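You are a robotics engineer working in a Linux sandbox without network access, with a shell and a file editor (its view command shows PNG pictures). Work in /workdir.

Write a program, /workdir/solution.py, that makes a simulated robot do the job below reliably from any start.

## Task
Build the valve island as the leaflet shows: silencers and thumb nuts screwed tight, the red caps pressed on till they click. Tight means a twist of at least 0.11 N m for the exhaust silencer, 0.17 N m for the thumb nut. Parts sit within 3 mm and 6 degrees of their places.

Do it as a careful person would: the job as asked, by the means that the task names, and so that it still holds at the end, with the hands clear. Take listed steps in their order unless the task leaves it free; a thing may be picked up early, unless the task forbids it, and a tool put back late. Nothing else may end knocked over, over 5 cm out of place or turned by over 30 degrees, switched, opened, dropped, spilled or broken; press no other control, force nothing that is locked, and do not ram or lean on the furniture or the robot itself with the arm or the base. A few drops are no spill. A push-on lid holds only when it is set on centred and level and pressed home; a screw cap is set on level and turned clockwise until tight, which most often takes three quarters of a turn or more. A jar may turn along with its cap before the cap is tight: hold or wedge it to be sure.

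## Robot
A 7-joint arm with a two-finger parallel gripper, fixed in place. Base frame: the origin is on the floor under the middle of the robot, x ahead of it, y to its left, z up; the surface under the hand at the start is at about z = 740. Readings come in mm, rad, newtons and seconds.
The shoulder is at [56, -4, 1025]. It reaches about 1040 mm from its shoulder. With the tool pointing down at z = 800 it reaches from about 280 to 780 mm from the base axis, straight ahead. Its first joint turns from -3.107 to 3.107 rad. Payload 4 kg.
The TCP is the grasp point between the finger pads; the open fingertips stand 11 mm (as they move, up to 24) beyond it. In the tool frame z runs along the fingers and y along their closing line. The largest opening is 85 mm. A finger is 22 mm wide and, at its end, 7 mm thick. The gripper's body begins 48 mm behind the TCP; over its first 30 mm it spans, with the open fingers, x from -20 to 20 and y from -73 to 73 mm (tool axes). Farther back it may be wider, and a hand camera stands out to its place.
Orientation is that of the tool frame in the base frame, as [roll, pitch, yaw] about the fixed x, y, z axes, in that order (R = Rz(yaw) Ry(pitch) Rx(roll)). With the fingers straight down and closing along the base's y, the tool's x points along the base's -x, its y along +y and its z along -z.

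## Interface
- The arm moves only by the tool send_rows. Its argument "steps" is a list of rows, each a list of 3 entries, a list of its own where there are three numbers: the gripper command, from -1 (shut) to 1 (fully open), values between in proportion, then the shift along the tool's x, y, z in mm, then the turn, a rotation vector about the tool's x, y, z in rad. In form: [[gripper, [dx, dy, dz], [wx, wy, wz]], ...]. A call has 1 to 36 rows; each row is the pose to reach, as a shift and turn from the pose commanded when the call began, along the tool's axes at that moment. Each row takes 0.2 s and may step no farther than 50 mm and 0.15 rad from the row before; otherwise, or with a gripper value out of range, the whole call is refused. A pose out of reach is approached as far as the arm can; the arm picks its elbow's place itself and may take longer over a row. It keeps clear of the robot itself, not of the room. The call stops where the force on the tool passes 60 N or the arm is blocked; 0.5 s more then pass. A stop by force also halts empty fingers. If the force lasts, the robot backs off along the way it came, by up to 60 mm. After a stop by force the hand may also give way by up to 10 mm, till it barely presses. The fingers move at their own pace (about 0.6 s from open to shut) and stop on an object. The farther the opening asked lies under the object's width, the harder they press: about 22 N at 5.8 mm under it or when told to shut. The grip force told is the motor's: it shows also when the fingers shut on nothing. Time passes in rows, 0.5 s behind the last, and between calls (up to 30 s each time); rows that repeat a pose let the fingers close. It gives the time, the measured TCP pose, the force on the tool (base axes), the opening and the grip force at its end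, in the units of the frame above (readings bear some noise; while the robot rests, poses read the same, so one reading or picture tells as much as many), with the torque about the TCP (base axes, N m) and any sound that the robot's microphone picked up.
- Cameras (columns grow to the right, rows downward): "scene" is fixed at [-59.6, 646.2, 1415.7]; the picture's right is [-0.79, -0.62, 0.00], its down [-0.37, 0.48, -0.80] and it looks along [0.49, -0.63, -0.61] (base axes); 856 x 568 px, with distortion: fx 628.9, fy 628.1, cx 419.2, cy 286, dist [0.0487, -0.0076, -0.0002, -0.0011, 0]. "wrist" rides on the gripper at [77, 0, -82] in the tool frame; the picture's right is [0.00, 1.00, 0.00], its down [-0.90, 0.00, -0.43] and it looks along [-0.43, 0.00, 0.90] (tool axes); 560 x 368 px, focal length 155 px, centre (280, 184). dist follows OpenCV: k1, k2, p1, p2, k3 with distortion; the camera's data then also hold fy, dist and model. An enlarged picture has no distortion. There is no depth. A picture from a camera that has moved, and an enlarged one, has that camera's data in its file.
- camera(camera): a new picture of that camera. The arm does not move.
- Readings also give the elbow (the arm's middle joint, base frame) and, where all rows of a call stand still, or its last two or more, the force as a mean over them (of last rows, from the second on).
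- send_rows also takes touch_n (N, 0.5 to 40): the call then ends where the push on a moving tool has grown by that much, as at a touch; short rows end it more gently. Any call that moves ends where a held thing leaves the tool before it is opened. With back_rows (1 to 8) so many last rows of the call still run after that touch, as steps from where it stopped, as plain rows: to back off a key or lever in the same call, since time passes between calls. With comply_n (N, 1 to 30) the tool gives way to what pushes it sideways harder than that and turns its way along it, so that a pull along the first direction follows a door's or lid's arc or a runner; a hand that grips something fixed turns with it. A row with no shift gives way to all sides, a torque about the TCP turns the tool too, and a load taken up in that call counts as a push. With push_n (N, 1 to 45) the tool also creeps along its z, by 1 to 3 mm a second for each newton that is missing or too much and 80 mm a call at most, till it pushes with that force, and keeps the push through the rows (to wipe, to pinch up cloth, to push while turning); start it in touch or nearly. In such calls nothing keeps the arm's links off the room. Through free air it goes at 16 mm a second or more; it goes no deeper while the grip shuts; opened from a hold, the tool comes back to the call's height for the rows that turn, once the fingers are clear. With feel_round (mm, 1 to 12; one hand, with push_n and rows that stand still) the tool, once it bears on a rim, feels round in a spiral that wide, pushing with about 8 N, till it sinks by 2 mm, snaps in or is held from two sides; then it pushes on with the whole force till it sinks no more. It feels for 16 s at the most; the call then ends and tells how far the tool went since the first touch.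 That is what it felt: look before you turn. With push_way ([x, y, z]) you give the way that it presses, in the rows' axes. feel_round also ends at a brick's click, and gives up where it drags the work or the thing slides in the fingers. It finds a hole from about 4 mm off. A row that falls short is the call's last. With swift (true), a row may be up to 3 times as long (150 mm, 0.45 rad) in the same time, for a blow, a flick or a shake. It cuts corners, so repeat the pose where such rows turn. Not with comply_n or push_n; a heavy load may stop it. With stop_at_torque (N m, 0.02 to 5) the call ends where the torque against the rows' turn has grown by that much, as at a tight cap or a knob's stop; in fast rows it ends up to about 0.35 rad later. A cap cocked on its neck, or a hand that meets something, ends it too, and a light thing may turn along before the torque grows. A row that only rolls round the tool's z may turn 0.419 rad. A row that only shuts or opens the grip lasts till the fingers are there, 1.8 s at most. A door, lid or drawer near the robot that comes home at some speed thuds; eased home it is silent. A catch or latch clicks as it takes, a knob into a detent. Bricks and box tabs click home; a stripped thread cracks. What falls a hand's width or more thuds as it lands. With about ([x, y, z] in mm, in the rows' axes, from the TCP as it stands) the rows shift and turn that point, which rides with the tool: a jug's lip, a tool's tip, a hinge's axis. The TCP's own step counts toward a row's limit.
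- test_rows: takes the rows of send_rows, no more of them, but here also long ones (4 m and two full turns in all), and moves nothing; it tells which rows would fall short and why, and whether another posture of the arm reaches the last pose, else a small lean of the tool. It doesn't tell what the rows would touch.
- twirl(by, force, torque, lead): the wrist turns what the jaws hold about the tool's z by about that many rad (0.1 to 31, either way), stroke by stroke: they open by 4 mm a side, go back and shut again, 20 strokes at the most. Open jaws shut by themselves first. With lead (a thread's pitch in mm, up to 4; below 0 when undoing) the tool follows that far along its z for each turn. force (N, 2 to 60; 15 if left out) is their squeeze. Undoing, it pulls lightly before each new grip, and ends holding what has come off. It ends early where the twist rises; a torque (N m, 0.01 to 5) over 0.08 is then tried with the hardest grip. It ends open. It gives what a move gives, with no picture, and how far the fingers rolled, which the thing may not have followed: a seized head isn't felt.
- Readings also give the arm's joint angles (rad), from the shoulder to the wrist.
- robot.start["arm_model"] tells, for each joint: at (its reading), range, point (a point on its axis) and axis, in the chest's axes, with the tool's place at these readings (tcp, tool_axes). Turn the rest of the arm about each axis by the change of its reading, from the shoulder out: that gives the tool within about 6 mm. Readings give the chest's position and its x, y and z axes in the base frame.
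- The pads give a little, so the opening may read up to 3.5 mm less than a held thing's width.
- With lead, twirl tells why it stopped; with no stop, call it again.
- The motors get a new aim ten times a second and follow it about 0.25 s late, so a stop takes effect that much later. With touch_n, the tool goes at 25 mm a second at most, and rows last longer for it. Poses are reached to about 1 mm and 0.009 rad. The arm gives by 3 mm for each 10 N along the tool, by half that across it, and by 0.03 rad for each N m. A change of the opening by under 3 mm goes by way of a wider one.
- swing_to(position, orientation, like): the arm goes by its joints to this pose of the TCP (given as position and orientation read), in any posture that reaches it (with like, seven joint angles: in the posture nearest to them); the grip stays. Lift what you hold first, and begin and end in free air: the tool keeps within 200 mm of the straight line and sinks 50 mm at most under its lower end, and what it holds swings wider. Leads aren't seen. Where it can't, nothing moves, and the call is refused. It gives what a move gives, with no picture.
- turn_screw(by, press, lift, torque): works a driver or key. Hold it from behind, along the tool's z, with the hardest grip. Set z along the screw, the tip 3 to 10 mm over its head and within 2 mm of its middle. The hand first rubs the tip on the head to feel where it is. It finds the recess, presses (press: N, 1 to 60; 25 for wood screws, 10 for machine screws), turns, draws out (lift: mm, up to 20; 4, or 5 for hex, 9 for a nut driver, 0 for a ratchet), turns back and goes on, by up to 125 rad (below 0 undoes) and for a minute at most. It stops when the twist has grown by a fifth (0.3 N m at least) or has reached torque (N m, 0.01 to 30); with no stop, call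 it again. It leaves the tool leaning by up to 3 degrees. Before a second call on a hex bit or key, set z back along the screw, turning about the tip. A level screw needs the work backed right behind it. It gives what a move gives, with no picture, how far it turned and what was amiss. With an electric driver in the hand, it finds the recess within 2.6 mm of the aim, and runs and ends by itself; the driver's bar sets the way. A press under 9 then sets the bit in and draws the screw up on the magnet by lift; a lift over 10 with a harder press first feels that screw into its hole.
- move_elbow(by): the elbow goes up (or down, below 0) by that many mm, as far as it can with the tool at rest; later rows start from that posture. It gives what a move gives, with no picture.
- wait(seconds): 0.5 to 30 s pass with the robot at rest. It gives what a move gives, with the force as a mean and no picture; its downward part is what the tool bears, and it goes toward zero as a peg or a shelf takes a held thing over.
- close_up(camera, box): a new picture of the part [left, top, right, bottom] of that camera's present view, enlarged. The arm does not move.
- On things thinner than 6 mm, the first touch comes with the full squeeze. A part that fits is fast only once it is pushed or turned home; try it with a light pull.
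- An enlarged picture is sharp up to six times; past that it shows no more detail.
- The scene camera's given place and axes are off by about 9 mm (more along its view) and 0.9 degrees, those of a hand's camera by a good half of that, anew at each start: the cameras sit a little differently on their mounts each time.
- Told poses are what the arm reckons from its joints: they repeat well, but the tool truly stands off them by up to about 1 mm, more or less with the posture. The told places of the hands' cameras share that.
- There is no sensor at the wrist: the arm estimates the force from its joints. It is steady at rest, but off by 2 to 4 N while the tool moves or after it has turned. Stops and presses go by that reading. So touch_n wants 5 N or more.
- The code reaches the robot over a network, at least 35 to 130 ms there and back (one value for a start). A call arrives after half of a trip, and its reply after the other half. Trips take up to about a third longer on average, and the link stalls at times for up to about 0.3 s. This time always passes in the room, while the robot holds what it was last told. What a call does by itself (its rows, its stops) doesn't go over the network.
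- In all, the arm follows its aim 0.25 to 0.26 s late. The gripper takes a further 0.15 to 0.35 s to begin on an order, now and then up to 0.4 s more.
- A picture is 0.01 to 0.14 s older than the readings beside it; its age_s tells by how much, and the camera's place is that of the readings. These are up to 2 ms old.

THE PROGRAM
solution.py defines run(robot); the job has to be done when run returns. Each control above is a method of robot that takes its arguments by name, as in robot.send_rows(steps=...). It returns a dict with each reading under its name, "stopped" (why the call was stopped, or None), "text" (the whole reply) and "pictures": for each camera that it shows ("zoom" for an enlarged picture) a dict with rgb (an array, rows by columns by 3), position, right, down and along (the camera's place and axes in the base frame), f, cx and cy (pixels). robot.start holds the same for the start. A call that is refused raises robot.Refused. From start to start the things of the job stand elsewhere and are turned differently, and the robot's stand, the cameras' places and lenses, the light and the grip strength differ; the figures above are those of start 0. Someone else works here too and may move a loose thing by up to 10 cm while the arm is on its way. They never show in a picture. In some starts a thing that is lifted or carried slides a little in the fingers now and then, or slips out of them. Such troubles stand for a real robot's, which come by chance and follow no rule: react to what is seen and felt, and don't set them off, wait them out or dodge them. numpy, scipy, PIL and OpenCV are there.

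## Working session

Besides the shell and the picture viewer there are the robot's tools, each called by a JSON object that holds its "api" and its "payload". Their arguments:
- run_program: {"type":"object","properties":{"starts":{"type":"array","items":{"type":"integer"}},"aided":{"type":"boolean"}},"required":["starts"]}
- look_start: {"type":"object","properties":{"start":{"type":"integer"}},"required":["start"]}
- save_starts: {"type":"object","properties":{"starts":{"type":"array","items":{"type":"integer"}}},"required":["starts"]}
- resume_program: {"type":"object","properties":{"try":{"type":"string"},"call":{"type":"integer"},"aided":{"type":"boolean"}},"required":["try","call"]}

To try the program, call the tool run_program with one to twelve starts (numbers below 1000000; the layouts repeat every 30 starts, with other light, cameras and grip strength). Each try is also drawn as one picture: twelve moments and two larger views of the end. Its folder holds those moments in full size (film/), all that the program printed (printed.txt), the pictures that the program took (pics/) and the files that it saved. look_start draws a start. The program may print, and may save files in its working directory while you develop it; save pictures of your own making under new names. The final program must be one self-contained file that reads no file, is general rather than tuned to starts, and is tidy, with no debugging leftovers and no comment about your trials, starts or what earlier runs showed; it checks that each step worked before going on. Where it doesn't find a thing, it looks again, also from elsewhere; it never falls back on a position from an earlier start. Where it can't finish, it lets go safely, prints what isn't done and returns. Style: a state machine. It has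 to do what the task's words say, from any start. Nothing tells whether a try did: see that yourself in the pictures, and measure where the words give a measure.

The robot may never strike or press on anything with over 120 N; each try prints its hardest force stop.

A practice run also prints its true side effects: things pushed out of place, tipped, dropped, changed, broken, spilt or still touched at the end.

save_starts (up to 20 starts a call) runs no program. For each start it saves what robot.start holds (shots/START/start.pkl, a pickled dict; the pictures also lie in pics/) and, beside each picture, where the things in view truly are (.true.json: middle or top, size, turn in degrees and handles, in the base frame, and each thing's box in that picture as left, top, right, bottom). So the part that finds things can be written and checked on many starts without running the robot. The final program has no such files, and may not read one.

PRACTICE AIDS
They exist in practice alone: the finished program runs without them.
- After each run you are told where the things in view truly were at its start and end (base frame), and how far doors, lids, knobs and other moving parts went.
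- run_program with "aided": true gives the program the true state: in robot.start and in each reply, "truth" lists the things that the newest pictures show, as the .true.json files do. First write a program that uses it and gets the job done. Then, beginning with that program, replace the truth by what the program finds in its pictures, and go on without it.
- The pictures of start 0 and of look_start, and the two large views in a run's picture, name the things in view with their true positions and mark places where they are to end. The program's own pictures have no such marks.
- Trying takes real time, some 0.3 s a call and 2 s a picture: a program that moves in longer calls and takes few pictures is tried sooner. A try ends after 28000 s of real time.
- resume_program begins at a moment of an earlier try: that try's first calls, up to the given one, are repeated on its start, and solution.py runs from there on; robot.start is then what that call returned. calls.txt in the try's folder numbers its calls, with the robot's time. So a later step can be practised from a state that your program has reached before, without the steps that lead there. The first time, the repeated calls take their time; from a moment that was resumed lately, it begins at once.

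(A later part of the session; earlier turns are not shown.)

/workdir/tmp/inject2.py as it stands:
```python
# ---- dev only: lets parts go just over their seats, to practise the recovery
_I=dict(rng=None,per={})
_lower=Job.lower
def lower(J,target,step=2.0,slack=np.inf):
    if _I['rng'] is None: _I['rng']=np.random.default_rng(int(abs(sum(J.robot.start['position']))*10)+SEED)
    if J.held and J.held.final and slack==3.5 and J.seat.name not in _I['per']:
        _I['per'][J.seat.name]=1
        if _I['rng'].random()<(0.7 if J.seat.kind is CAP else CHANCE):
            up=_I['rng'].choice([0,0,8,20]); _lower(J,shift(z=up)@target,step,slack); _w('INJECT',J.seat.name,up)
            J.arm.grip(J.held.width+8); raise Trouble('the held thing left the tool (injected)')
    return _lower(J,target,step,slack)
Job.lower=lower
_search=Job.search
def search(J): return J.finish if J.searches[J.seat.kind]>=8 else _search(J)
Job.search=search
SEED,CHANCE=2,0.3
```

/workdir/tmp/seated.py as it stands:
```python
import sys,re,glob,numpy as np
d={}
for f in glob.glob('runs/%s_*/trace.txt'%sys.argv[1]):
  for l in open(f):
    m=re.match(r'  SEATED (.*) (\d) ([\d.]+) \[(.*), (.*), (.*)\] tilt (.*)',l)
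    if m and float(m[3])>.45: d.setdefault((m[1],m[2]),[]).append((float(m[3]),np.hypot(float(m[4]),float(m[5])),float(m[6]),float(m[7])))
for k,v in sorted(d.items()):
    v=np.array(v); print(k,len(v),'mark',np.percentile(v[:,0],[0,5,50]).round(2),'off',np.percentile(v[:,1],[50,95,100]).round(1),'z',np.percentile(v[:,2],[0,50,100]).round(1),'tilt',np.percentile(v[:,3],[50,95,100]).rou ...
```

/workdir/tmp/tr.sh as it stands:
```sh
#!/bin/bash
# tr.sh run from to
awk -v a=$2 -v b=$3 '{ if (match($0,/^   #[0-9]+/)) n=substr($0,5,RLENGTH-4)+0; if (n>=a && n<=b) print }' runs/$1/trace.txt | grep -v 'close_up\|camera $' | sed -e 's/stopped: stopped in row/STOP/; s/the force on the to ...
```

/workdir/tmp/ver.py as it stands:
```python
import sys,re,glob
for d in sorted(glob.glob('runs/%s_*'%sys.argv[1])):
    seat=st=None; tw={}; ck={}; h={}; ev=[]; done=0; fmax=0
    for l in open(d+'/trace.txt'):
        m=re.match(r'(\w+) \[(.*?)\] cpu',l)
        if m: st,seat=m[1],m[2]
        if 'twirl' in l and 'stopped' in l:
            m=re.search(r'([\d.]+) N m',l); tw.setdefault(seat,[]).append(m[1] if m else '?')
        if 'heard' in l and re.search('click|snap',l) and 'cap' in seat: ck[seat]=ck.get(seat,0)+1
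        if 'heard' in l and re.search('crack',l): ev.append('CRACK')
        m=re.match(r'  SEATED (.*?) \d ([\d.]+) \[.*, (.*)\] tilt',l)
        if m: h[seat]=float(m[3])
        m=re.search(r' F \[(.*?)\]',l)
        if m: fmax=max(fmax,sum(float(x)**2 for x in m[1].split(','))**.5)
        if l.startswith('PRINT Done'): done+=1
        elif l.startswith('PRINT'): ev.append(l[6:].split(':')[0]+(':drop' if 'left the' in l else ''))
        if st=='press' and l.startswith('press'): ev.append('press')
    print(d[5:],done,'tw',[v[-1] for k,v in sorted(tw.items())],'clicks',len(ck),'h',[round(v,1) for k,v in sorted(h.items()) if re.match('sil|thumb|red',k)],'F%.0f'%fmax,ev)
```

{"api": "run_program", "payload": {"starts": [124,135,1093,121,123,125,127,129,132,134,136,138]}}

```text
start 124: the program ran to its end; ended at 1321 s after 547 calls; force stops 0; side effects: none; picture: runs/028_start124/film.png
truly, at the start (base frame, mm): green air valve middle [268.0, 635.0, 775.0], turned 174.0 degrees; solenoid coil middle [274.0, 345.0, 752.0], turned 65.0 degrees; green air valve middle [409.0, 591.0, 771.0], turned 45.0 degrees; solenoid coil middle [200.0, 624.0, 756.0], turned -150.0 degrees; orange air valve middle [204.0, 736.0, 775.0], turned -136.0 degrees; solenoid coil middle [189.0, 318.0, 752.0], turned 136.0 degrees; orange air valve middle [409.0, 458.0, 771.0], turned 100.0 degrees; solenoid coil middle [142.0, 490.0, 756.0], turned -130.0 degrees; blanking block middle [713.0, 4.0, 754.0], turned -124.0 degrees; clamp bar middle [655.0, 223.0, 760.0], turned -41.0 degrees; coil cap middle [161.0, 660.0, 750.0], turned 40.0 degrees; coil cap middle [8.0, 717.0, 746.0], turned 87.0 degrees; coil cap middle [84.0, 418.0, 746.0], turned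 172.0 degrees; coil cap middle [203.0, 248.0, 746.0], turned -125.0 degrees; exhaust silencer middle [550.0, 415.0, 761.0], turned 61.0 degrees; thumb nut middle [795.0, 321.0, 749.0], turned 171.0 degrees
truly, at the end (base frame, mm): green air valve middle [434.0, 295.0, 802.0], turned -45.0 degrees; solenoid coil middle [368.0, 379.0, 811.0], turned 5.0 degrees; green air valve middle [359.0, 369.0, 802.0], turned -45.0 degrees; solenoid coil middle [467.0, 280.0, 811.0], turned -120.0 degrees; orange air valve middle [458.0, 270.0, 802.0], turned -45.0 degrees; solenoid coil middle [393.0, 354.0, 811.0], turned 166.0 degrees; orange air valve middle [384.0, 345.0, 802.0], turned -45.0 degrees; solenoid coil middle [443.0, 305.0, 811.0], turned 155.0 degrees; blanking block middle [409.0, 320.0, 785.0], turned 135.0 degrees; clamp bar middle [398.0, 310.0, 803.0], turned -45.0 degrees; coil cap middle [443.0, 304.0, 831.0], turned 11.0 degrees; coil cap middle [467.0, 280.0, 831.0], turned -19.0 degrees; coil cap middle [393.0, 354.0, 831.0], turned -158.0 degrees; coil cap middle [368.0, 379.0, 831.0], turned -140.0 degrees; exhaust silencer middle [513.0, 226.0, 784.0], turned -90.0 degrees; thumb nut middle [470.0, 238.0, 816.0], turned -121.0 degrees
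547 The valve island is built.

start 135: the program ran to its end; ended at 1293 s after 559 calls; force stops 0; side effects: none; picture: runs/028_start135/film.png
truly, at the start (base frame, mm): green air valve middle [233.0, 693.0, 775.0], turned -114.0 degrees; solenoid coil middle [236.0, 619.0, 756.0], turned 93.0 degrees; green air valve middle [330.0, 399.0, 771.0], turned 66.0 degrees; solenoid coil middle [439.0, 564.0, 752.0], turned -13.0 degrees; orange air valve middle [101.0, 738.0, 771.0], turned -122.0 degrees; solenoid coil middle [173.0, 620.0, 756.0], turned -80.0 degrees; orange air valve middle [239.0, 395.0, 771.0], turned 127.0 degrees; solenoid coil middle [270.0, 732.0, 756.0], turned 152.0 degrees; blanking block middle [617.0, 67.0, 754.0], turned -27.0 degrees; clamp bar middle [700.0, 294.0, 760.0], turned -38.0 degrees; coil cap middle [133.0, 636.0, 750.0], turned 32.0 degrees; coil cap middle [67.0, 703.0, 746.0], turned 146.0 degrees; coil cap middle [169.0, 479.0, 746.0], turned 163.0 degrees; coil cap middle [11.0, 589.0, 746.0], turned 10.0 degrees; exhaust silencer middle [723.0, 90.0, 761.0], turned -152.0 degrees; thumb nut middle [509.0, 522.0, 749.0], turned 92.0 degrees
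truly, at the end (base frame, mm): green air valve middle [468.0, 401.0, 802.0], turned -45.0 degrees; solenoid coil middle [429.0, 460.0, 811.0], turned 122.0 degrees; green air valve middle [395.0, 475.0, 802.0], turned -45.0 degrees; solenoid coil middle [404.0, 485.0, 811.0], turned -149.0 degrees; orange air valve middle [493.0, 377.0, 802.0], turned -45.0 degrees; solenoid coil middle [478.0, 410.0, 811.0], turned 115.0 degrees; orange air valve middle [420.0, 451.0, 802.0], turned -45.0 degrees; solenoid coil middle [502.0, 386.0, 811.0], turned -179.0 degrees; blanking block middle [444.0, 426.0, 785.0], turned 135.0 degrees; clamp bar middle [434.0, 417.0, 803.0], turned 135.0 degrees; coil cap middle [429.0, 460.0, 831.0], turned 47.0 degrees; coil cap middle [502.0, 386.0, 831.0], turned 167.0 degrees; coil cap middle [404.0, 485.0, 831.0], turned 178.0 degrees; coil cap middle [478.0, 410.0, 831.0], turned -35.0 degrees; exhaust silencer middle [549.0, 333.0, 784.0], turned -131.0 degrees; thumb nut middle [363.0, 488.0, 816.0], turned 63.0 degrees
559 The valve island is built.

start 1093: the program ran to its end; ended at 1249 s after 530 calls; force stops 0; side effects: none; picture: runs/028_start1093/film.png
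truly, at the start (base frame, mm): green air valve middle [363.0, 735.0, 771.0], turned -57.0 degrees; solenoid coil middle [215.0, 397.0, 752.0], turned 47.0 degrees; green air valve middle [137.0, 634.0, 775.0], turned 50.0 degrees; solenoid coil middle [235.0, 322.0, 752.0], turned 172.0 degrees; orange air valve middle [368.0, 513.0, 771.0], turned 67.0 degrees; solenoid coil middle [-74.0, 560.0, 752.0], turned 132.0 degrees; orange air valve middle [-91.0, 662.0, 771.0], turned -161.0 degrees; solenoid coil middle [291.0, 296.0, 752.0], turned -146.0 degrees; blanking block middle [577.0, -64.0, 754.0], turned 52.0 degrees; clamp bar middle [664.0, 135.0, 760.0], turned -69.0 degrees; coil cap middle [298.0, 539.0, 746.0], turned -109.0 degrees; coil cap middle [155.0, 308.0, 746.0], turned -157.0 degrees; coil cap middle [145.0, 723.0, 750.0], turned 52.0 degrees; coil cap middle [-40.0, 512.0, 746.0], turned -105.0 degrees; exhaust silencer middle [658.0, 300.0, 761.0], turned 28.0 degrees; thumb nut middle [283.0, 207.0, 749.0], turned 0.0 degrees
truly, at the end (base frame, mm): green air valve middle [398.0, 330.0, 802.0], turned -45.0 degrees; solenoid coil middle [333.0, 413.0, 811.0], turned -27.0 degrees; green air valve middle [324.0, 404.0, 802.0], turned -45.0 degrees; solenoid coil middle [408.0, 339.0, 811.0], turned 112.0 degrees; orange air valve middle [349.0, 380.0, 802.0], turned -45.0 degrees; solenoid coil middle [432.0, 315.0, 811.0], turned 178.0 degrees; orange air valve middle [423.0, 306.0, 802.0], turned -44.0 degrees; solenoid coil middle [358.0, 389.0, 811.0], turned -85.0 degrees; blanking block middle [374.0, 355.0, 785.0], turned 135.0 degrees; clamp bar middle [363.0, 345.0, 803.0], turned 135.0 degrees; coil cap middle [333.0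, 413.0, 831.0], turned -79.0 degrees; coil cap middle [358.0, 389.0, 831.0], turned -126.0 degrees; coil cap middle [407.0, 339.0, 831.0], turned 22.0 degrees; coil cap middle [432.0, 315.0, 831.0], turned 135.0 degrees; exhaust silencer middle [478.0, 262.0, 784.0], turned 28.0 degrees; thumb nut middle [292.0, 416.0, 816.0], turned -71.0 degrees
206 grip: the clamp bar is not between the fingers
530 The valve island is built.

start 121: the program ran to its end; ended at 1309 s after 578 calls; force stops 0; side effects: none; picture: runs/028_start121/film.png
truly, at the start (base frame, mm): green air valve middle [190.0, 765.0, 771.0], turned -54.0 degrees; solenoid coil middle [376.0, 573.0, 756.0], turned -47.0 degrees; green air valve middle [411.0, 326.0, 771.0], turned -159.0 degrees; solenoid coil middle [162.0, 460.0, 752.0], turned -151.0 degrees; orange air valve middle [249.0, 617.0, 775.0], turned -96.0 degrees; solenoid coil middle [335.0, 375.0, 752.0], turned -64.0 degrees; orange air valve middle [611.0, 467.0, 771.0], turned 118.0 degrees; solenoid coil middle [275.0, 818.0, 752.0], turned 70.0 degrees; blanking block middle [554.0, 196.0, 754.0], turned 161.0 degrees; clamp bar middle [750.0, 186.0, 760.0], turned -53.0 degrees; coil cap middle [293.0, 748.0, 750.0], turned -119.0 degrees; coil cap middle [321.0, 581.0, 750.0], turned 139.0 degrees; coil cap middle [111.0, 691.0, 746.0], turned -79.0 degrees; coil cap middle [37.0, 593.0, 746.0], turned -54.0 degrees; exhaust silencer middle [451.0, 284.0, 761.0], turned 67.0 degrees; thumb nut middle [723.0, 361.0, 749.0], turned 23.0 degrees
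truly, at the end (base frame, mm): green air valve middle [539.0, 331.0, 802.0], turned -45.0 degrees; solenoid coil middle [500.0, 389.0, 811.0], turned -122.0 degrees; green air valve middle [465.0, 404.0, 802.0], turned -45.0 degrees; solenoid coil middle [549.0, 340.0, 811.0], turned 135.0 degrees; orange air valve middle [565.0, 305.0, 802.0], turned -45.0 degrees; solenoid coil middle [474.0, 413.0, 811.0], turned -124.0 degrees; orange air valve middle [490.0, 380.0, 802.0], turned -45.0 degrees; solenoid coil middle [574.0, 315.0, 811.0], turned 85.0 degrees; blanking block middle [515.0, 355.0, 785.0], turned 135.0 degrees; clamp bar middle [504.0, 345.0, 803.0], turned -45.0 degrees; coil cap middle [500.0, 389.0, 831.0], turned 106.0 degrees; coil cap middle [474.0, 414.0, 831.0], turned 79.0 degrees; coil cap middle [548.0, 340.0, 831.0], turned -123.0 degrees; coil cap middle [574.0, 314.0, 831.0], turned -159.0 degrees; exhaust silencer middle [421.0, 460.0, 784.0], turned 116.0 degrees; thumb nut middle [433.0, 417.0, 816.0], turned -41.0 degrees
578 The valve island is built.

start 123: the program ran to its end; ended at 1372 s after 575 calls; force stops 0; side effects: none; picture: runs/028_start123/film.png
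truly, at the start (base frame, mm): green air valve middle [173.0, 602.0, 775.0], turned -64.0 degrees; solenoid coil middle [123.0, 731.0, 752.0], turned -96.0 degrees; green air valve middle [143.0, 327.0, 771.0], turned 100.0 degrees; solenoid coil middle [383.0, 683.0, 752.0], turned -57.0 degrees; orange air valve middle [231.0, 242.0, 771.0], turned 157.0 degrees; solenoid coil middle [421.0, 428.0, 752.0], turned -121.0 degrees; orange air valve middle [558.0, 362.0, 771.0], turned -145.0 degrees; solenoid coil middle [283.0, 340.0, 752.0], turned 175.0 degrees; blanking block middle [655.0, 335.0, 754.0], turned -160.0 degrees; clamp bar middle [710.0, 49.0, 760.0], turned -60.0 degrees; coil cap middle [41.0, 507.0, 750.0], turned 75.0 degrees; coil cap middle [159.0, 487.0, 750.0], turned -32.0 degrees; coil cap middle [117.0, 585.0, 750.0], turned -58.0 degrees; coil cap middle [38.0, 568.0, 746.0], turned -135.0 degrees; exhaust silencer middle [583.0, 141.0, 761.0], turned -179.0 degrees; thumb nut middle [360.0, 211.0, 749.0], turned 21.0 degrees
truly, at the end (base frame, mm): green air valve middle [469.0, 259.0, 802.0], turned -45.0 degrees; solenoid coil middle [503.0, 244.0, 811.0], turned 114.0 degrees; green air valve middle [394.0, 333.0, 802.0], turned -45.0 degrees; solenoid coil middle [479.0, 269.0, 811.0], turned -103.0 degrees; orange air valve middle [494.0, 234.0, 802.0], turned -45.0 degrees; solenoid coil middle [403.0, 343.0, 811.0], turned -166.0 degrees; orange air valve middle [419.0, 309.0, 802.0], turned -45.0 degrees; solenoid coil middle [429.0, 319.0, 811.0], turned 100.0 degrees; blanking block middle [444.0, 284.0, 785.0], turned 135.0 degrees; clamp bar middle [435.0, 274.0, 803.0], turned -45.0 degrees; coil cap middle [478.0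, 268.0, 831.0], turned 30.0 degrees; coil cap middle [403.0, 343.0, 831.0], turned -62.0 degrees; coil cap middle [428.0, 318.0, 831.0], turned -163.0 degrees; coil cap middle [503.0, 244.0, 831.0], turned 106.0 degrees; exhaust silencer middle [350.0, 388.0, 784.0], turned -135.0 degrees; thumb nut middle [363.0, 345.0, 816.0], turned -37.0 degrees
575 The valve island is built.

start 125: the program ran to its end; ended at 1287 s after 543 calls; force stops 0; side effects: none; picture: runs/028_start125/film.png
truly, at the start (base frame, mm): green air valve middle [608.0, 1.0, 771.0], turned -108.0 degrees; solenoid coil middle [587.0, -54.0, 752.0], turned -118.0 degrees; green air valve middle [555.0, 137.0, 775.0], turned -10.0 degrees; solenoid coil middle [640.0, 165.0, 752.0], turned 75.0 degrees; orange air valve middle [361.0, -178.0, 771.0], turned -147.0 degrees; solenoid coil middle [436.0, 133.0, 756.0], turned -9.0 degrees; orange air valve middle [287.0, 254.0, 771.0], turned 35.0 degrees; solenoid coil middle [650.0, 60.0, 752.0], turned 42.0 degrees; blanking block middle [473.0, -345.0, 754.0], turned 148.0 degrees; clamp bar middle [571.0, -426.0, 760.0], turned -80.0 degrees; coil cap middle [653.0, 211.0, 746.0], turned 99.0 degrees; coil cap middle [295.0, -30.0, 746.0], turned -5.0 degrees; coil cap middle [497.0, 382.0, 746.0], turned 163.0 degrees; coil cap middle [520.0, 287.0, 750.0], turned -93.0 degrees; exhaust silencer middle [567.0, -137.0, 761.0], turned 41.0 degrees; thumb nut middle [327.0, -355.0, 749.0], turned -145.0 degrees
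truly, at the end (base frame, mm): green air valve middle [464.0, -43.0, 802.0], turned -90.0 degrees; solenoid coil middle [477.0, -42.0, 811.0], turned -163.0 degrees; green air valve middle [464.0, -148.0, 802.0], turned -89.0 degrees; solenoid coil middle [478.0, -183.0, 811.0], turned -30.0 degrees; orange air valve middle [464.0, -78.0, 802.0], turned -90.0 degrees; solenoid coil middle [477.0, -78.0, 811.0], turned -84.0 degrees; orange air valve middle [465.0, -183.0, 802.0], turned -90.0 degrees; solenoid coil middle [477.0, -148.0, 811.0], turned -91.0 degrees; blanking block middle [464.0, -113.0, 785.0], turned 90.0 degrees; clamp bar middle [451.0, -113.0, 803.0], turned -90.0 degrees; coil cap middle [477.0, -78.0, 831.0], turned 24.0 degrees; coil cap middle [477.0, -43.0, 831.0], turned -6.0 degrees; coil cap middle [478.0, -183.0, 831.0], turned 57.0 degrees; coil cap middle [477.0, -148.0, 831.0], turned -123.0 degrees; exhaust silencer middle [473.0, -253.0, 784.0], turned 27.0 degrees; thumb nut middle [450.0, -12.0, 816.0], turned -166.0 degrees
200 carry: stopped in row 7: the held thing left the t
543 The valve island is built.

start 127: the program ran to its end; ended at 1272 s after 544 calls; force stops 0; side effects: none; picture: runs/028_start127/film.png
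truly, at the start (base frame, mm): green air valve middle [246.0, 511.0, 775.0], turned 43.0 degrees; solenoid coil middle [571.0, 505.0, 752.0], turned 124.0 degrees; green air valve middle [297.0, 365.0, 771.0], turned 109.0 degrees; solenoid coil middle [223.0, 441.0, 756.0], turned -105.0 degrees; orange air valve middle [253.0, 304.0, 771.0], turned -78.0 degrees; solenoid coil middle [269.0, 665.0, 756.0], turned 145.0 degrees; orange air valve middle [86.0, 652.0, 771.0], turned -57.0 degrees; solenoid coil middle [612.0, 281.0, 752.0], turned 39.0 degrees; blanking block middle [666.0, 274.0, 754.0], turned -41.0 degrees; clamp bar middle [782.0, 119.0, 760.0], turned -33.0 degrees; coil cap middle [225.0, 600.0, 750.0], turned 3.0 degrees; coil cap middle [152.0, 385.0, 746.0], turned 13.0 degrees; coil cap middle [384.0, 312.0, 746.0], turned 147.0 degrees; coil cap middle [106.0, 532.0, 750.0], turned -122.0 degrees; exhaust silencer middle [486.0, 175.0, 761.0], turned -143.0 degrees; thumb nut middle [523.0, 425.0, 749.0], turned -108.0 degrees
truly, at the end (base frame, mm): green air valve middle [504.0, 295.0, 802.0], turned -45.0 degrees; solenoid coil middle [439.0, 378.0, 811.0], turned 78.0 degrees; green air valve middle [430.0, 369.0, 802.0], turned -45.0 degrees; solenoid coil middle [514.0, 305.0, 811.0], turned 105.0 degrees; orange air valve middle [454.0, 345.0, 802.0], turned -45.0 degrees; solenoid coil middle [538.0, 280.0, 811.0], turned 175.0 degrees; orange air valve middle [529.0, 270.0, 802.0], turned -45.0 degrees; solenoid coil middle [463.0, 354.0, 811.0], turned -6.0 degrees; blanking block middle [479.0, 320.0, 785.0], turned -45.0 degrees; clamp bar middle [470.0, 310.0, 803.0], turned -45.0 degrees; coil cap middle [513.0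, 304.0, 831.0], turned -27.0 degrees; coil cap middle [464.0, 354.0, 831.0], turned -77.0 degrees; coil cap middle [439.0, 378.0, 831.0], turned 147.0 degrees; coil cap middle [538.0, 280.0, 831.0], turned 177.0 degrees; exhaust silencer middle [386.0, 424.0, 784.0], turned -92.0 degrees; thumb nut middle [398.0, 381.0, 816.0], turned 140.0 degrees
544 The valve island is built.

start 129: the program ran to its end; ended at 1273 s after 546 calls; force stops 0; side effects: none; picture: runs/028_start129/film.png
truly, at the start (base frame, mm): green air valve middle [610.0, 39.0, 771.0], turned -60.0 degrees; solenoid coil middle [570.0, 231.0, 756.0], turned 120.0 degrees; green air valve middle [395.0, 45.0, 771.0], turned -5.0 degrees; solenoid coil middle [598.0, 415.0, 756.0], turned -44.0 degrees; orange air valve middle [376.0, 511.0, 771.0], turned 69.0 degrees; solenoid coil middle [340.0, 56.0, 752.0], turned -109.0 degrees; orange air valve middle [679.0, 52.0, 771.0], turned 131.0 degrees; solenoid coil middle [402.0, -106.0, 752.0], turned 150.0 degrees; blanking block middle [328.0, -160.0, 754.0], turned -2.0 degrees; clamp bar middle [702.0, -285.0, 760.0], turned -94.0 degrees; coil cap middle [700.0, 320.0, 746.0], turned 20.0 degrees; coil cap middle [413.0, 99.0, 746.0], turned 95.0 degrees; coil cap middle [600.0, 494.0, 746.0], turned 175.0 degrees; coil cap middle [407.0, 326.0, 750.0], turned -176.0 degrees; exhaust silencer middle [587.0, -213.0, 761.0], turned -30.0 degrees; thumb nut middle [499.0, -449.0, 749.0], turned 138.0 degrees
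truly, at the end (base frame, mm): green air valve middle [514.0, 57.0, 802.0], turned -90.0 degrees; solenoid coil middle [528.0, 57.0, 811.0], turned 45.0 degrees; green air valve middle [515.0, -48.0, 802.0], turned -90.0 degrees; solenoid coil middle [529.0, -83.0, 811.0], turned -29.0 degrees; orange air valve middle [515.0, -83.0, 802.0], turned -90.0 degrees; solenoid coil middle [528.0, -48.0, 811.0], turned -169.0 degrees; orange air valve middle [515.0, 22.0, 802.0], turned -90.0 degrees; solenoid coil middle [528.0, 22.0, 811.0], turned -135.0 degrees; blanking block middle [515.0, -13.0, 785.0], turned -90.0 degrees; clamp bar middle [501.0, -13.0, 803.0], turned -90.0 degrees; coil cap middle [528.0, -48.0, 831.0], turned -10.0 degrees; coil cap middle [527.0, 57.0, 831.0], turned 125.0 degrees; coil cap middle [528.0, -83.0, 831.0], turned 55.0 degrees; coil cap middle [528.0, 22.0, 831.0], turned -144.0 degrees; exhaust silencer middle [522.0, 127.0, 784.0], turned 1.0 degrees; thumb nut middle [501.0, -114.0, 816.0], turned 172.0 degrees
141 carry: stopped in row 8: the held thing left the t
546 The valve island is built.

start 132: the program ran to its end; ended at 1288 s after 587 calls; force stops 0; side effects: none; picture: runs/028_start132/film.png
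truly, at the start (base frame, mm): green air valve middle [304.0, 591.0, 775.0], turned 90.0 degrees; solenoid coil middle [357.0, 506.0, 756.0], turned -59.0 degrees; green air valve middle [135.0, 648.0, 771.0], turned 17.0 degrees; solenoid coil middle [570.0, 446.0, 752.0], turned -4.0 degrees; orange air valve middle [463.0, 276.0, 771.0], turned -1.0 degrees; solenoid coil middle [193.0, 700.0, 752.0], turned 5.0 degrees; orange air valve middle [663.0, 387.0, 771.0], turned -112.0 degrees; solenoid coil middle [500.0, 526.0, 752.0], turned -132.0 degrees; blanking block middle [761.0, 95.0, 754.0], turned -169.0 degrees; clamp bar middle [848.0, 141.0, 760.0], turned -20.0 degrees; coil cap middle [663.0, 492.0, 746.0], turned -176.0 degrees; coil cap middle [328.0, 339.0, 746.0], turned 132.0 degrees; coil cap middle [465.0, 687.0, 746.0], turned 103.0 degrees; coil cap middle [416.0, 211.0, 746.0], turned -97.0 degrees; exhaust silencer middle [742.0, 264.0, 761.0], turned -1.0 degrees; thumb nut middle [503.0, 125.0, 749.0], turned 155.0 degrees
truly, at the end (base frame, mm): green air valve middle [501.0, 369.0, 802.0], turned -45.0 degrees; solenoid coil middle [585.0, 304.0, 811.0], turned -119.0 degrees; green air valve middle [575.0, 295.0, 802.0], turned -45.0 degrees; solenoid coil middle [510.0, 379.0, 811.0], turned -48.0 degrees; orange air valve middle [526.0, 345.0, 802.0], turned -45.0 degrees; solenoid coil middle [609.0, 280.0, 811.0], turned -115.0 degrees; orange air valve middle [600.0, 271.0, 802.0], turned -45.0 degrees; solenoid coil middle [535.0, 354.0, 811.0], turned 168.0 degrees; blanking block middle [550.0, 320.0, 785.0], turned 135.0 degrees; clamp bar middle [541.0, 310.0, 803.0], turned -45.0 degrees; coil cap middle [585.0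, 304.0, 831.0], turned -175.0 degrees; coil cap middle [510.0, 378.0, 831.0], turned 132.0 degrees; coil cap middle [609.0, 280.0, 831.0], turned 13.0 degrees; coil cap middle [535.0, 354.0, 831.0], turned -142.0 degrees; exhaust silencer middle [457.0, 425.0, 784.0], turned 14.0 degrees; thumb nut middle [469.0, 382.0, 816.0], turned 119.0 degrees
587 The valve island is built.

start 134: the program ran to its end; ended at 1240 s after 510 calls; force stops 0; side effects: none; picture: runs/028_start134/film.png
truly, at the start (base frame, mm): green air valve middle [40.0, 625.0, 771.0], turned 82.0 degrees; solenoid coil middle [362.0, 458.0, 752.0], turned 137.0 degrees; green air valve middle [293.0, 548.0, 775.0], turned 164.0 degrees; solenoid coil middle [137.0, 462.0, 756.0], turned 86.0 degrees; orange air valve middle [461.0, 442.0, 771.0], turned 31.0 degrees; solenoid coil middle [82.0, 508.0, 756.0], turned -65.0 degrees; orange air valve middle [320.0, 176.0, 771.0], turned -170.0 degrees; solenoid coil middle [337.0, 290.0, 752.0], turned -116.0 degrees; blanking block middle [621.0, 251.0, 754.0], turned -144.0 degrees; clamp bar middle [792.0, 143.0, 760.0], turned -78.0 degrees; coil cap middle [290.0, 281.0, 746.0], turned -43.0 degrees; coil cap middle [117.0, 661.0, 746.0], turned -15.0 degrees; coil cap middle [175.0, 438.0, 750.0], turned 30.0 degrees; coil cap middle [407.0, 473.0, 746.0], turned -143.0 degrees; exhaust silencer middle [226.0, 302.0, 761.0], turned -157.0 degrees; thumb nut middle [542.0, 280.0, 749.0], turned -26.0 degrees
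truly, at the end (base frame, mm): green air valve middle [469.0, 259.0, 802.0], turned -45.0 degrees; solenoid coil middle [428.0, 318.0, 811.0], turned 62.0 degrees; green air valve middle [394.0, 333.0, 802.0], turned -45.0 degrees; solenoid coil middle [478.0, 269.0, 811.0], turned -79.0 degrees; orange air valve middle [419.0, 308.0, 802.0], turned -45.0 degrees; solenoid coil middle [503.0, 245.0, 811.0], turned 152.0 degrees; orange air valve middle [494.0, 235.0, 802.0], turned -45.0 degrees; solenoid coil middle [404.0, 342.0, 811.0], turned 168.0 degrees; blanking block middle [444.0, 283.0, 785.0], turned 135.0 degrees; clamp bar middle [434.0, 274.0, 803.0], turned -45.0 degrees; coil cap middle [404.0, 342.0, 831.0], turned -43.0 degrees; coil cap middle [503.0, 244.0, 831.0], turned -120.0 degrees; coil cap middle [478.0, 268.0, 831.0], turned 0.0 degrees; coil cap middle [429.0, 318.0, 831.0], turned 142.0 degrees; exhaust silencer middle [350.0, 388.0, 784.0], turned -157.0 degrees; thumb nut middle [362.0, 345.0, 816.0], turned -137.0 degrees
510 The valve island is built.

start 136: the program ran to its end; ended at 1341 s after 569 calls; force stops 0; side effects: none; picture: runs/028_start136/film.png
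truly, at the start (base frame, mm): green air valve middle [77.0, 711.0, 771.0], turned -90.0 degrees; solenoid coil middle [238.0, 717.0, 756.0], turned 43.0 degrees; green air valve middle [279.0, 554.0, 775.0], turned 41.0 degrees; solenoid coil middle [372.0, 619.0, 756.0], turned 107.0 degrees; orange air valve middle [527.0, 539.0, 771.0], turned -41.0 degrees; solenoid coil middle [225.0, 479.0, 756.0], turned 128.0 degrees; orange air valve middle [510.0, 594.0, 771.0], turned -11.0 degrees; solenoid coil middle [107.0, 501.0, 752.0], turned 2.0 degrees; blanking block middle [723.0, 28.0, 754.0], turned 128.0 degrees; clamp bar middle [717.0, 185.0, 760.0], turned -57.0 degrees; coil cap middle [313.0, 344.0, 746.0], turned 14.0 degrees; coil cap middle [333.0, 273.0, 746.0], turned 164.0 degrees; coil cap middle [222.0, 578.0, 750.0], turned -67.0 degrees; coil cap middle [581.0, 447.0, 746.0], turned -120.0 degrees; exhaust silencer middle [681.0, 359.0, 761.0], turned 89.0 degrees; thumb nut middle [499.0, 106.0, 749.0], turned 69.0 degrees
truly, at the end (base frame, mm): green air valve middle [505.0, 366.0, 802.0], turned -45.0 degrees; solenoid coil middle [539.0, 351.0, 811.0], turned 73.0 degrees; green air valve middle [430.0, 440.0, 802.0], turned -45.0 degrees; solenoid coil middle [440.0, 449.0, 811.0], turned -43.0 degrees; orange air valve middle [455.0, 415.0, 802.0], turned -45.0 degrees; solenoid coil middle [465.0, 425.0, 811.0], turned 83.0 degrees; orange air valve middle [529.0, 341.0, 802.0], turned -45.0 degrees; solenoid coil middle [514.0, 375.0, 811.0], turned -163.0 degrees; blanking block middle [479.0, 390.0, 785.0], turned 135.0 degrees; clamp bar middle [470.0, 380.0, 803.0], turned -45.0 degrees; coil cap middle [464.0, 424.0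, 831.0], turned 59.0 degrees; coil cap middle [514.0, 375.0, 831.0], turned 164.0 degrees; coil cap middle [538.0, 350.0, 831.0], turned -157.0 degrees; coil cap middle [440.0, 449.0, 831.0], turned -120.0 degrees; exhaust silencer middle [386.0, 495.0, 784.0], turned 125.0 degrees; thumb nut middle [541.0, 309.0, 816.0], turned 85.0 degrees
569 The valve island is built.

start 138: the program ran to its end; ended at 1470 s after 644 calls; force stops 0; side effects: none; picture: runs/028_start138/film.png
truly, at the start (base frame, mm): green air valve middle [284.0, 581.0, 775.0], turned -80.0 degrees; solenoid coil middle [375.0, 551.0, 756.0], turned 3.0 degrees; green air valve middle [290.0, 419.0, 775.0], turned -136.0 degrees; solenoid coil middle [479.0, 671.0, 752.0], turned -124.0 degrees; orange air valve middle [145.0, 438.0, 775.0], turned -31.0 degrees; solenoid coil middle [356.0, 220.0, 752.0], turned 77.0 degrees; orange air valve middle [425.0, 50.0, 771.0], turned 99.0 degrees; solenoid coil middle [320.0, 139.0, 752.0], turned 23.0 degrees; blanking block middle [478.0, 97.0, 754.0], turned 82.0 degrees; clamp bar middle [768.0, 86.0, 760.0], turned -48.0 degrees; coil cap middle [31.0, 459.0, 746.0], turned -54.0 degrees; coil cap middle [558.0, 366.0, 746.0], turned 99.0 degrees; coil cap middle [197.0, 592.0, 750.0], turned 112.0 degrees; coil cap middle [297.0, 290.0, 746.0], turned -111.0 degrees; exhaust silencer middle [525.0, -11.0, 761.0], turned -53.0 degrees; thumb nut middle [657.0, -101.0, 749.0], turned -8.0 degrees
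truly, at the end (base frame, mm): green air valve middle [505.0, 224.0, 802.0], turned -45.0 degrees; solenoid coil middle [514.0, 234.0, 811.0], turned -147.0 degrees; green air valve middle [430.0, 298.0, 802.0], turned -45.0 degrees; solenoid coil middle [539.0, 208.0, 811.0], turned 99.0 degrees; orange air valve middle [529.0, 200.0, 802.0], turned -45.0 degrees; solenoid coil middle [440.0, 308.0, 811.0], turned -43.0 degrees; orange air valve middle [455.0, 274.0, 802.0], turned -45.0 degrees; solenoid coil middle [464.0, 283.0, 811.0], turned -97.0 degrees; blanking block middle [480.0, 249.0, 785.0], turned -45.0 degrees; clamp bar middle [470.0, 239.0, 803.0], turned -45.0 degrees; coil cap middle [539.0, 209.0, 831.0], turned -160.0 degrees; coil cap middle [439.0, 308.0, 831.0], turned 69.0 degrees; coil cap middle [514.0, 233.0, 831.0], turned 67.0 degrees; coil cap middle [464.0, 283.0, 831.0], turned -171.0 degrees; exhaust silencer middle [387.0, 353.0, 784.0], turned -82.0 degrees; thumb nut middle [542.0, 167.0, 816.0], turned 7.0 degrees
2 calibrate: the arm fell short
514 carry: stopped in row 9: the held thing left the t
644 The valve island is built.
```

```bash
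cd /workdir && ls && cat build.sh && wc -l src/* && ls tmp | head -100
```

```text
__pycache__
build.sh
exp_base.py
mont.py
pics
runs
shots
solution.py
src
start0
tmp
#!/bin/bash
cd /workdir; cat src/[a-z]_*.py > solution.py
[ -n "$1" ] && cat tmp/dev.py >> solution.py
[ "$1" = inject ] && cat tmp/inject.py >> solution.py
[ "$1" = inject2 ] && cat tmp/inject2.py >> solution.py
python3 -m py_compile solution.py && wc -l solution.py
    98 src/a_base.py
   231 src/b_shapes.py
   281 src/c_view.py
   222 src/d_arm.py
   283 src/e_find.py
   173 src/f_bench.py
   308 src/g_plan.py
   634 src/h_job.py
  2230 total
a.png
b.png
ba.py
ba0.pkl
bench0.pkl
bench1.pkl
bench10.pkl
bench11.pkl
bench12.pkl
bench13.pkl
bench14.pkl
bench15.pkl
bench2.pkl
bench3.pkl
bench4.pkl
bench5.pkl
bench6.pkl
bench7.pkl
bench8.pkl
bench9.pkl
c.png
cal.pkl
collect.py
d.png
data.py
dev.py
e.py
e.sh
e1.py
e2.py
e3.py
e4.py
e5.py
ed.py
ev.sh
exp_moves.py
f.sh
inject.py
inject2.py
j.py
joints.py
joints2.py
l1.py
lib.py
ls.py
ls2.py
ls3.py
marks.py
meas.py
meas2.py
meas3.py
o0
o1
o1.txt
o2
o2.txt
p1.py
q.py
seated.py
snap_012_start0_98.pkl
snap_012_start2_164.pkl
snap_012_start2_173.pkl
snap_012_start3_48.pkl
snap_012_start6_390.pkl
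solution_dev.py
src_014
src_015
src_017
src_018
src_027
src_028
t.py
t1.py
t10.py
t2.py
t3.py
t4.py
t5.py
t6.py
t7.py
t7b.py
t8.py
t9.py
t_cal.py
t_det.py
t_dim.py
t_man.py
t_sc.py
t_surv.py
tr.sh
ver.py
```

```bash
cd /workdir && export OMP_NUM_THREADS=1 && python3 tmp/ver.py 028; python3 tmp/seated.py 028 | tail -20; tmp/tr.sh 028_start138 0 12
```

```text
028_start1093 37 tw ['?', '?', '?', '?'] clicks 4 h [1.2, 2.1, 2.1, 0.9, 1.0, 0.5, -0.7, -1.4] F11 ['grip', 'press', 'press', 'press', 'press', 'The valve island is built.\n']
028_start121 37 tw ['?', '?', '?', '?'] clicks 4 h [1.2, 2.2, 2.4, 0.9, 0.2, -0.7, -1.2, -1.9] F12 ['press', 'press', 'press', 'press', 'The valve island is built.\n']
028_start123 37 tw ['?', '?', '?', '?'] clicks 4 h [0.8, 2.1, 2.5, 1.2, -0.1, 0.2, -1.3, -0.8] F11 ['press', 'press', 'press', 'press', 'The valve island is built.\n']
028_start124 37 tw ['?', '?', '?', '?'] clicks 4 h [1.1, 3.8, 2.0, 0.6, -0.6, -0.2, -1.8, -1.9] F11 ['press', 'press', 'press', 'press', 'The valve island is built.\n']
028_start125 37 tw ['?', '?', '?', '?'] clicks 4 h [1.3, 3.0, 3.1, 1.0, -0.3, -0.3, -2.5, -2.2] F11 ['carry:drop', 'press', 'press', 'press', 'press', 'The valve island is built.\n']
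028_start127 37 tw ['?', '?', '?', '?'] clicks 4 h [0.9, 2.0, 1.8, 0.6, 0.1, 0.1, -1.7, -1.1] F11 ['press', 'press', 'press', 'press', 'The valve island is built.\n']
028_start129 37 tw ['?', '?', '?', '0.22'] clicks 4 h [1.1, 2.6, 3.4, 0.9, 0.6, 0.1, -1.3, -1.8] F11 ['carry:drop', 'press', 'press', 'press', 'press', 'The valve island is built.\n']
028_start132 37 tw ['?', '?', '?', '?'] clicks 4 h [0.8, 2.2, 2.6, 0.3, -0.2, -0.5, -2.3, -1.7] F11 ['press', 'press', 'press', 'press', 'The valve island is built.\n']
028_start134 37 tw ['?', '?', '?', '?'] clicks 4 h [0.8, 2.0, 1.6, 0.8, 0.5, -0.0, -1.7, -1.2] F11 ['press', 'press', 'press', 'press', 'The valve island is built.\n']
028_start135 37 tw ['?', '?', '?', '?'] clicks 4 h [0.7, 3.6, 3.0, -1.0, 0.8, -0.6, -2.5, -2.0] F11 ['press', 'press', 'press', 'press', 'The valve island is built.\n']
028_start136 37 tw ['?', '?', '?', '?'] clicks 4 h [0.4, 3.6, 3.9, 0.6, -0.8, 0.3, -2.2, -1.8] F10 ['press', 'press', 'press', 'press', 'The valve island is built.\n']
028_start138 37 tw ['?', '?', '?', '?'] clicks 4 h [0.6, 3.8, 3.9, 0.7, -0.3, -0.2, -2.6, -2.4] F12 ['calibrate', 'carry:drop', 'press', 'press', 'press', 'press', 'The valve island is built.\n']
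('blanking block', '1') 12 mark [0.75 0.76 0.8 ] off [0.6 1.1 1.4] z [-0.6 -0.2  2.2] tilt [0.3 1.  1.2]
('clamp bar', '1') 12 mark [0.88 0.89 0.94] off [0.3 0.7 0.7] z [-2.3 -1.2 -0. ] tilt [0.3 0.8 1. ]
('coil', '1') 48 mark [0.74 0.76 0.87] off [0.6 1.  1.2] z [-1.7 -0.3  0.8] tilt [0.5 1.9 2.7]
('green valve', '1') 24 mark [0.89 0.9  0.91] off [0.5 0.8 1.2] z [-1.  -0.6  0.2] tilt [0.4 0.8 0.8]
('orange valve', '1') 24 mark [0.88 0.88 0.9 ] off [0.6 0.9 0.9] z [-1.3 -0.6  0.4] tilt [0.4 0.8 0.9]
('red cap', '1') 96 mark [0.86 0.89 0.94] off [0.5 1.  1.3] z [-1.3  1.3  3.9] tilt [0.3 0.6 1.1]
('silencer', '1') 48 mark [0.79 0.8  0.87] off [0.5 1.1 1.4] z [-0.8  1.1  2.9] tilt [0.2 0.8 0.9]
('silencer', '2') 24 mark [0.81 0.82 0.86] off [0.5 0.9 1.1] z [-0.3  0.8  1.7] tilt [0.2 0.7 1.1]
('thumb nut', '1') 48 mark [0.89 0.92 0.95] off [0.7 1.2 1.5] z [-2.6  0.7  4.6] tilt [0.7 3.  3.2]
('thumb nut', '2') 108 mark [0.85 0.88 0.94] off [0.5 1.1 1.3] z [-1.2  0.9  5.2] tilt [0.8 1.9 2.8]
locate [] cpu 1 
calibrate [] cpu 3 
   #2 t6 21  [153.8,-64.7,235.7] gap 85.2 F [-1.5,-1.3,-3.2] j3 0.51 j7 0.68
PRINT calibrate: the arm fell short
recover [] cpu 3 
unfold [] cpu 3 
   #3 t9 9  [493.5,-48.7,328.5] gap 85.2 F [0.5,-2.5,-2.8] j3 0.69 j7 0.21
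locate [] cpu 3 
calibrate [] cpu 5 
   #5 t13 7  [-22.3,-1.1,189.4] gap 85.2 F [0.6,-1.5,-3.1] j3 0.78 j7 -0.97
   #6 t14 move_ 0 {'by': 200} [-22.0,-1.0,189.9] gap 85.2 F [-0.6,-2.1,-5.1] j3 0.35 j7 -1.17
   #8 t16 3  [20.5,0.7,150.8] gap 85.2 F [-1.7,0.3,-3.0] j3 0.25 j7 -0.82
   #10 t19 13  [-39.4,-36.3,124.0] gap 85.2 F [0.1,-1.3,-3.8] j3 0.10 j7 -0.17
   #12 t21 5  [39.6,-35.8,124.1] gap 85.2 F [-0.1,0.1,-3.5] j3 -0.15 j7 0.58
```

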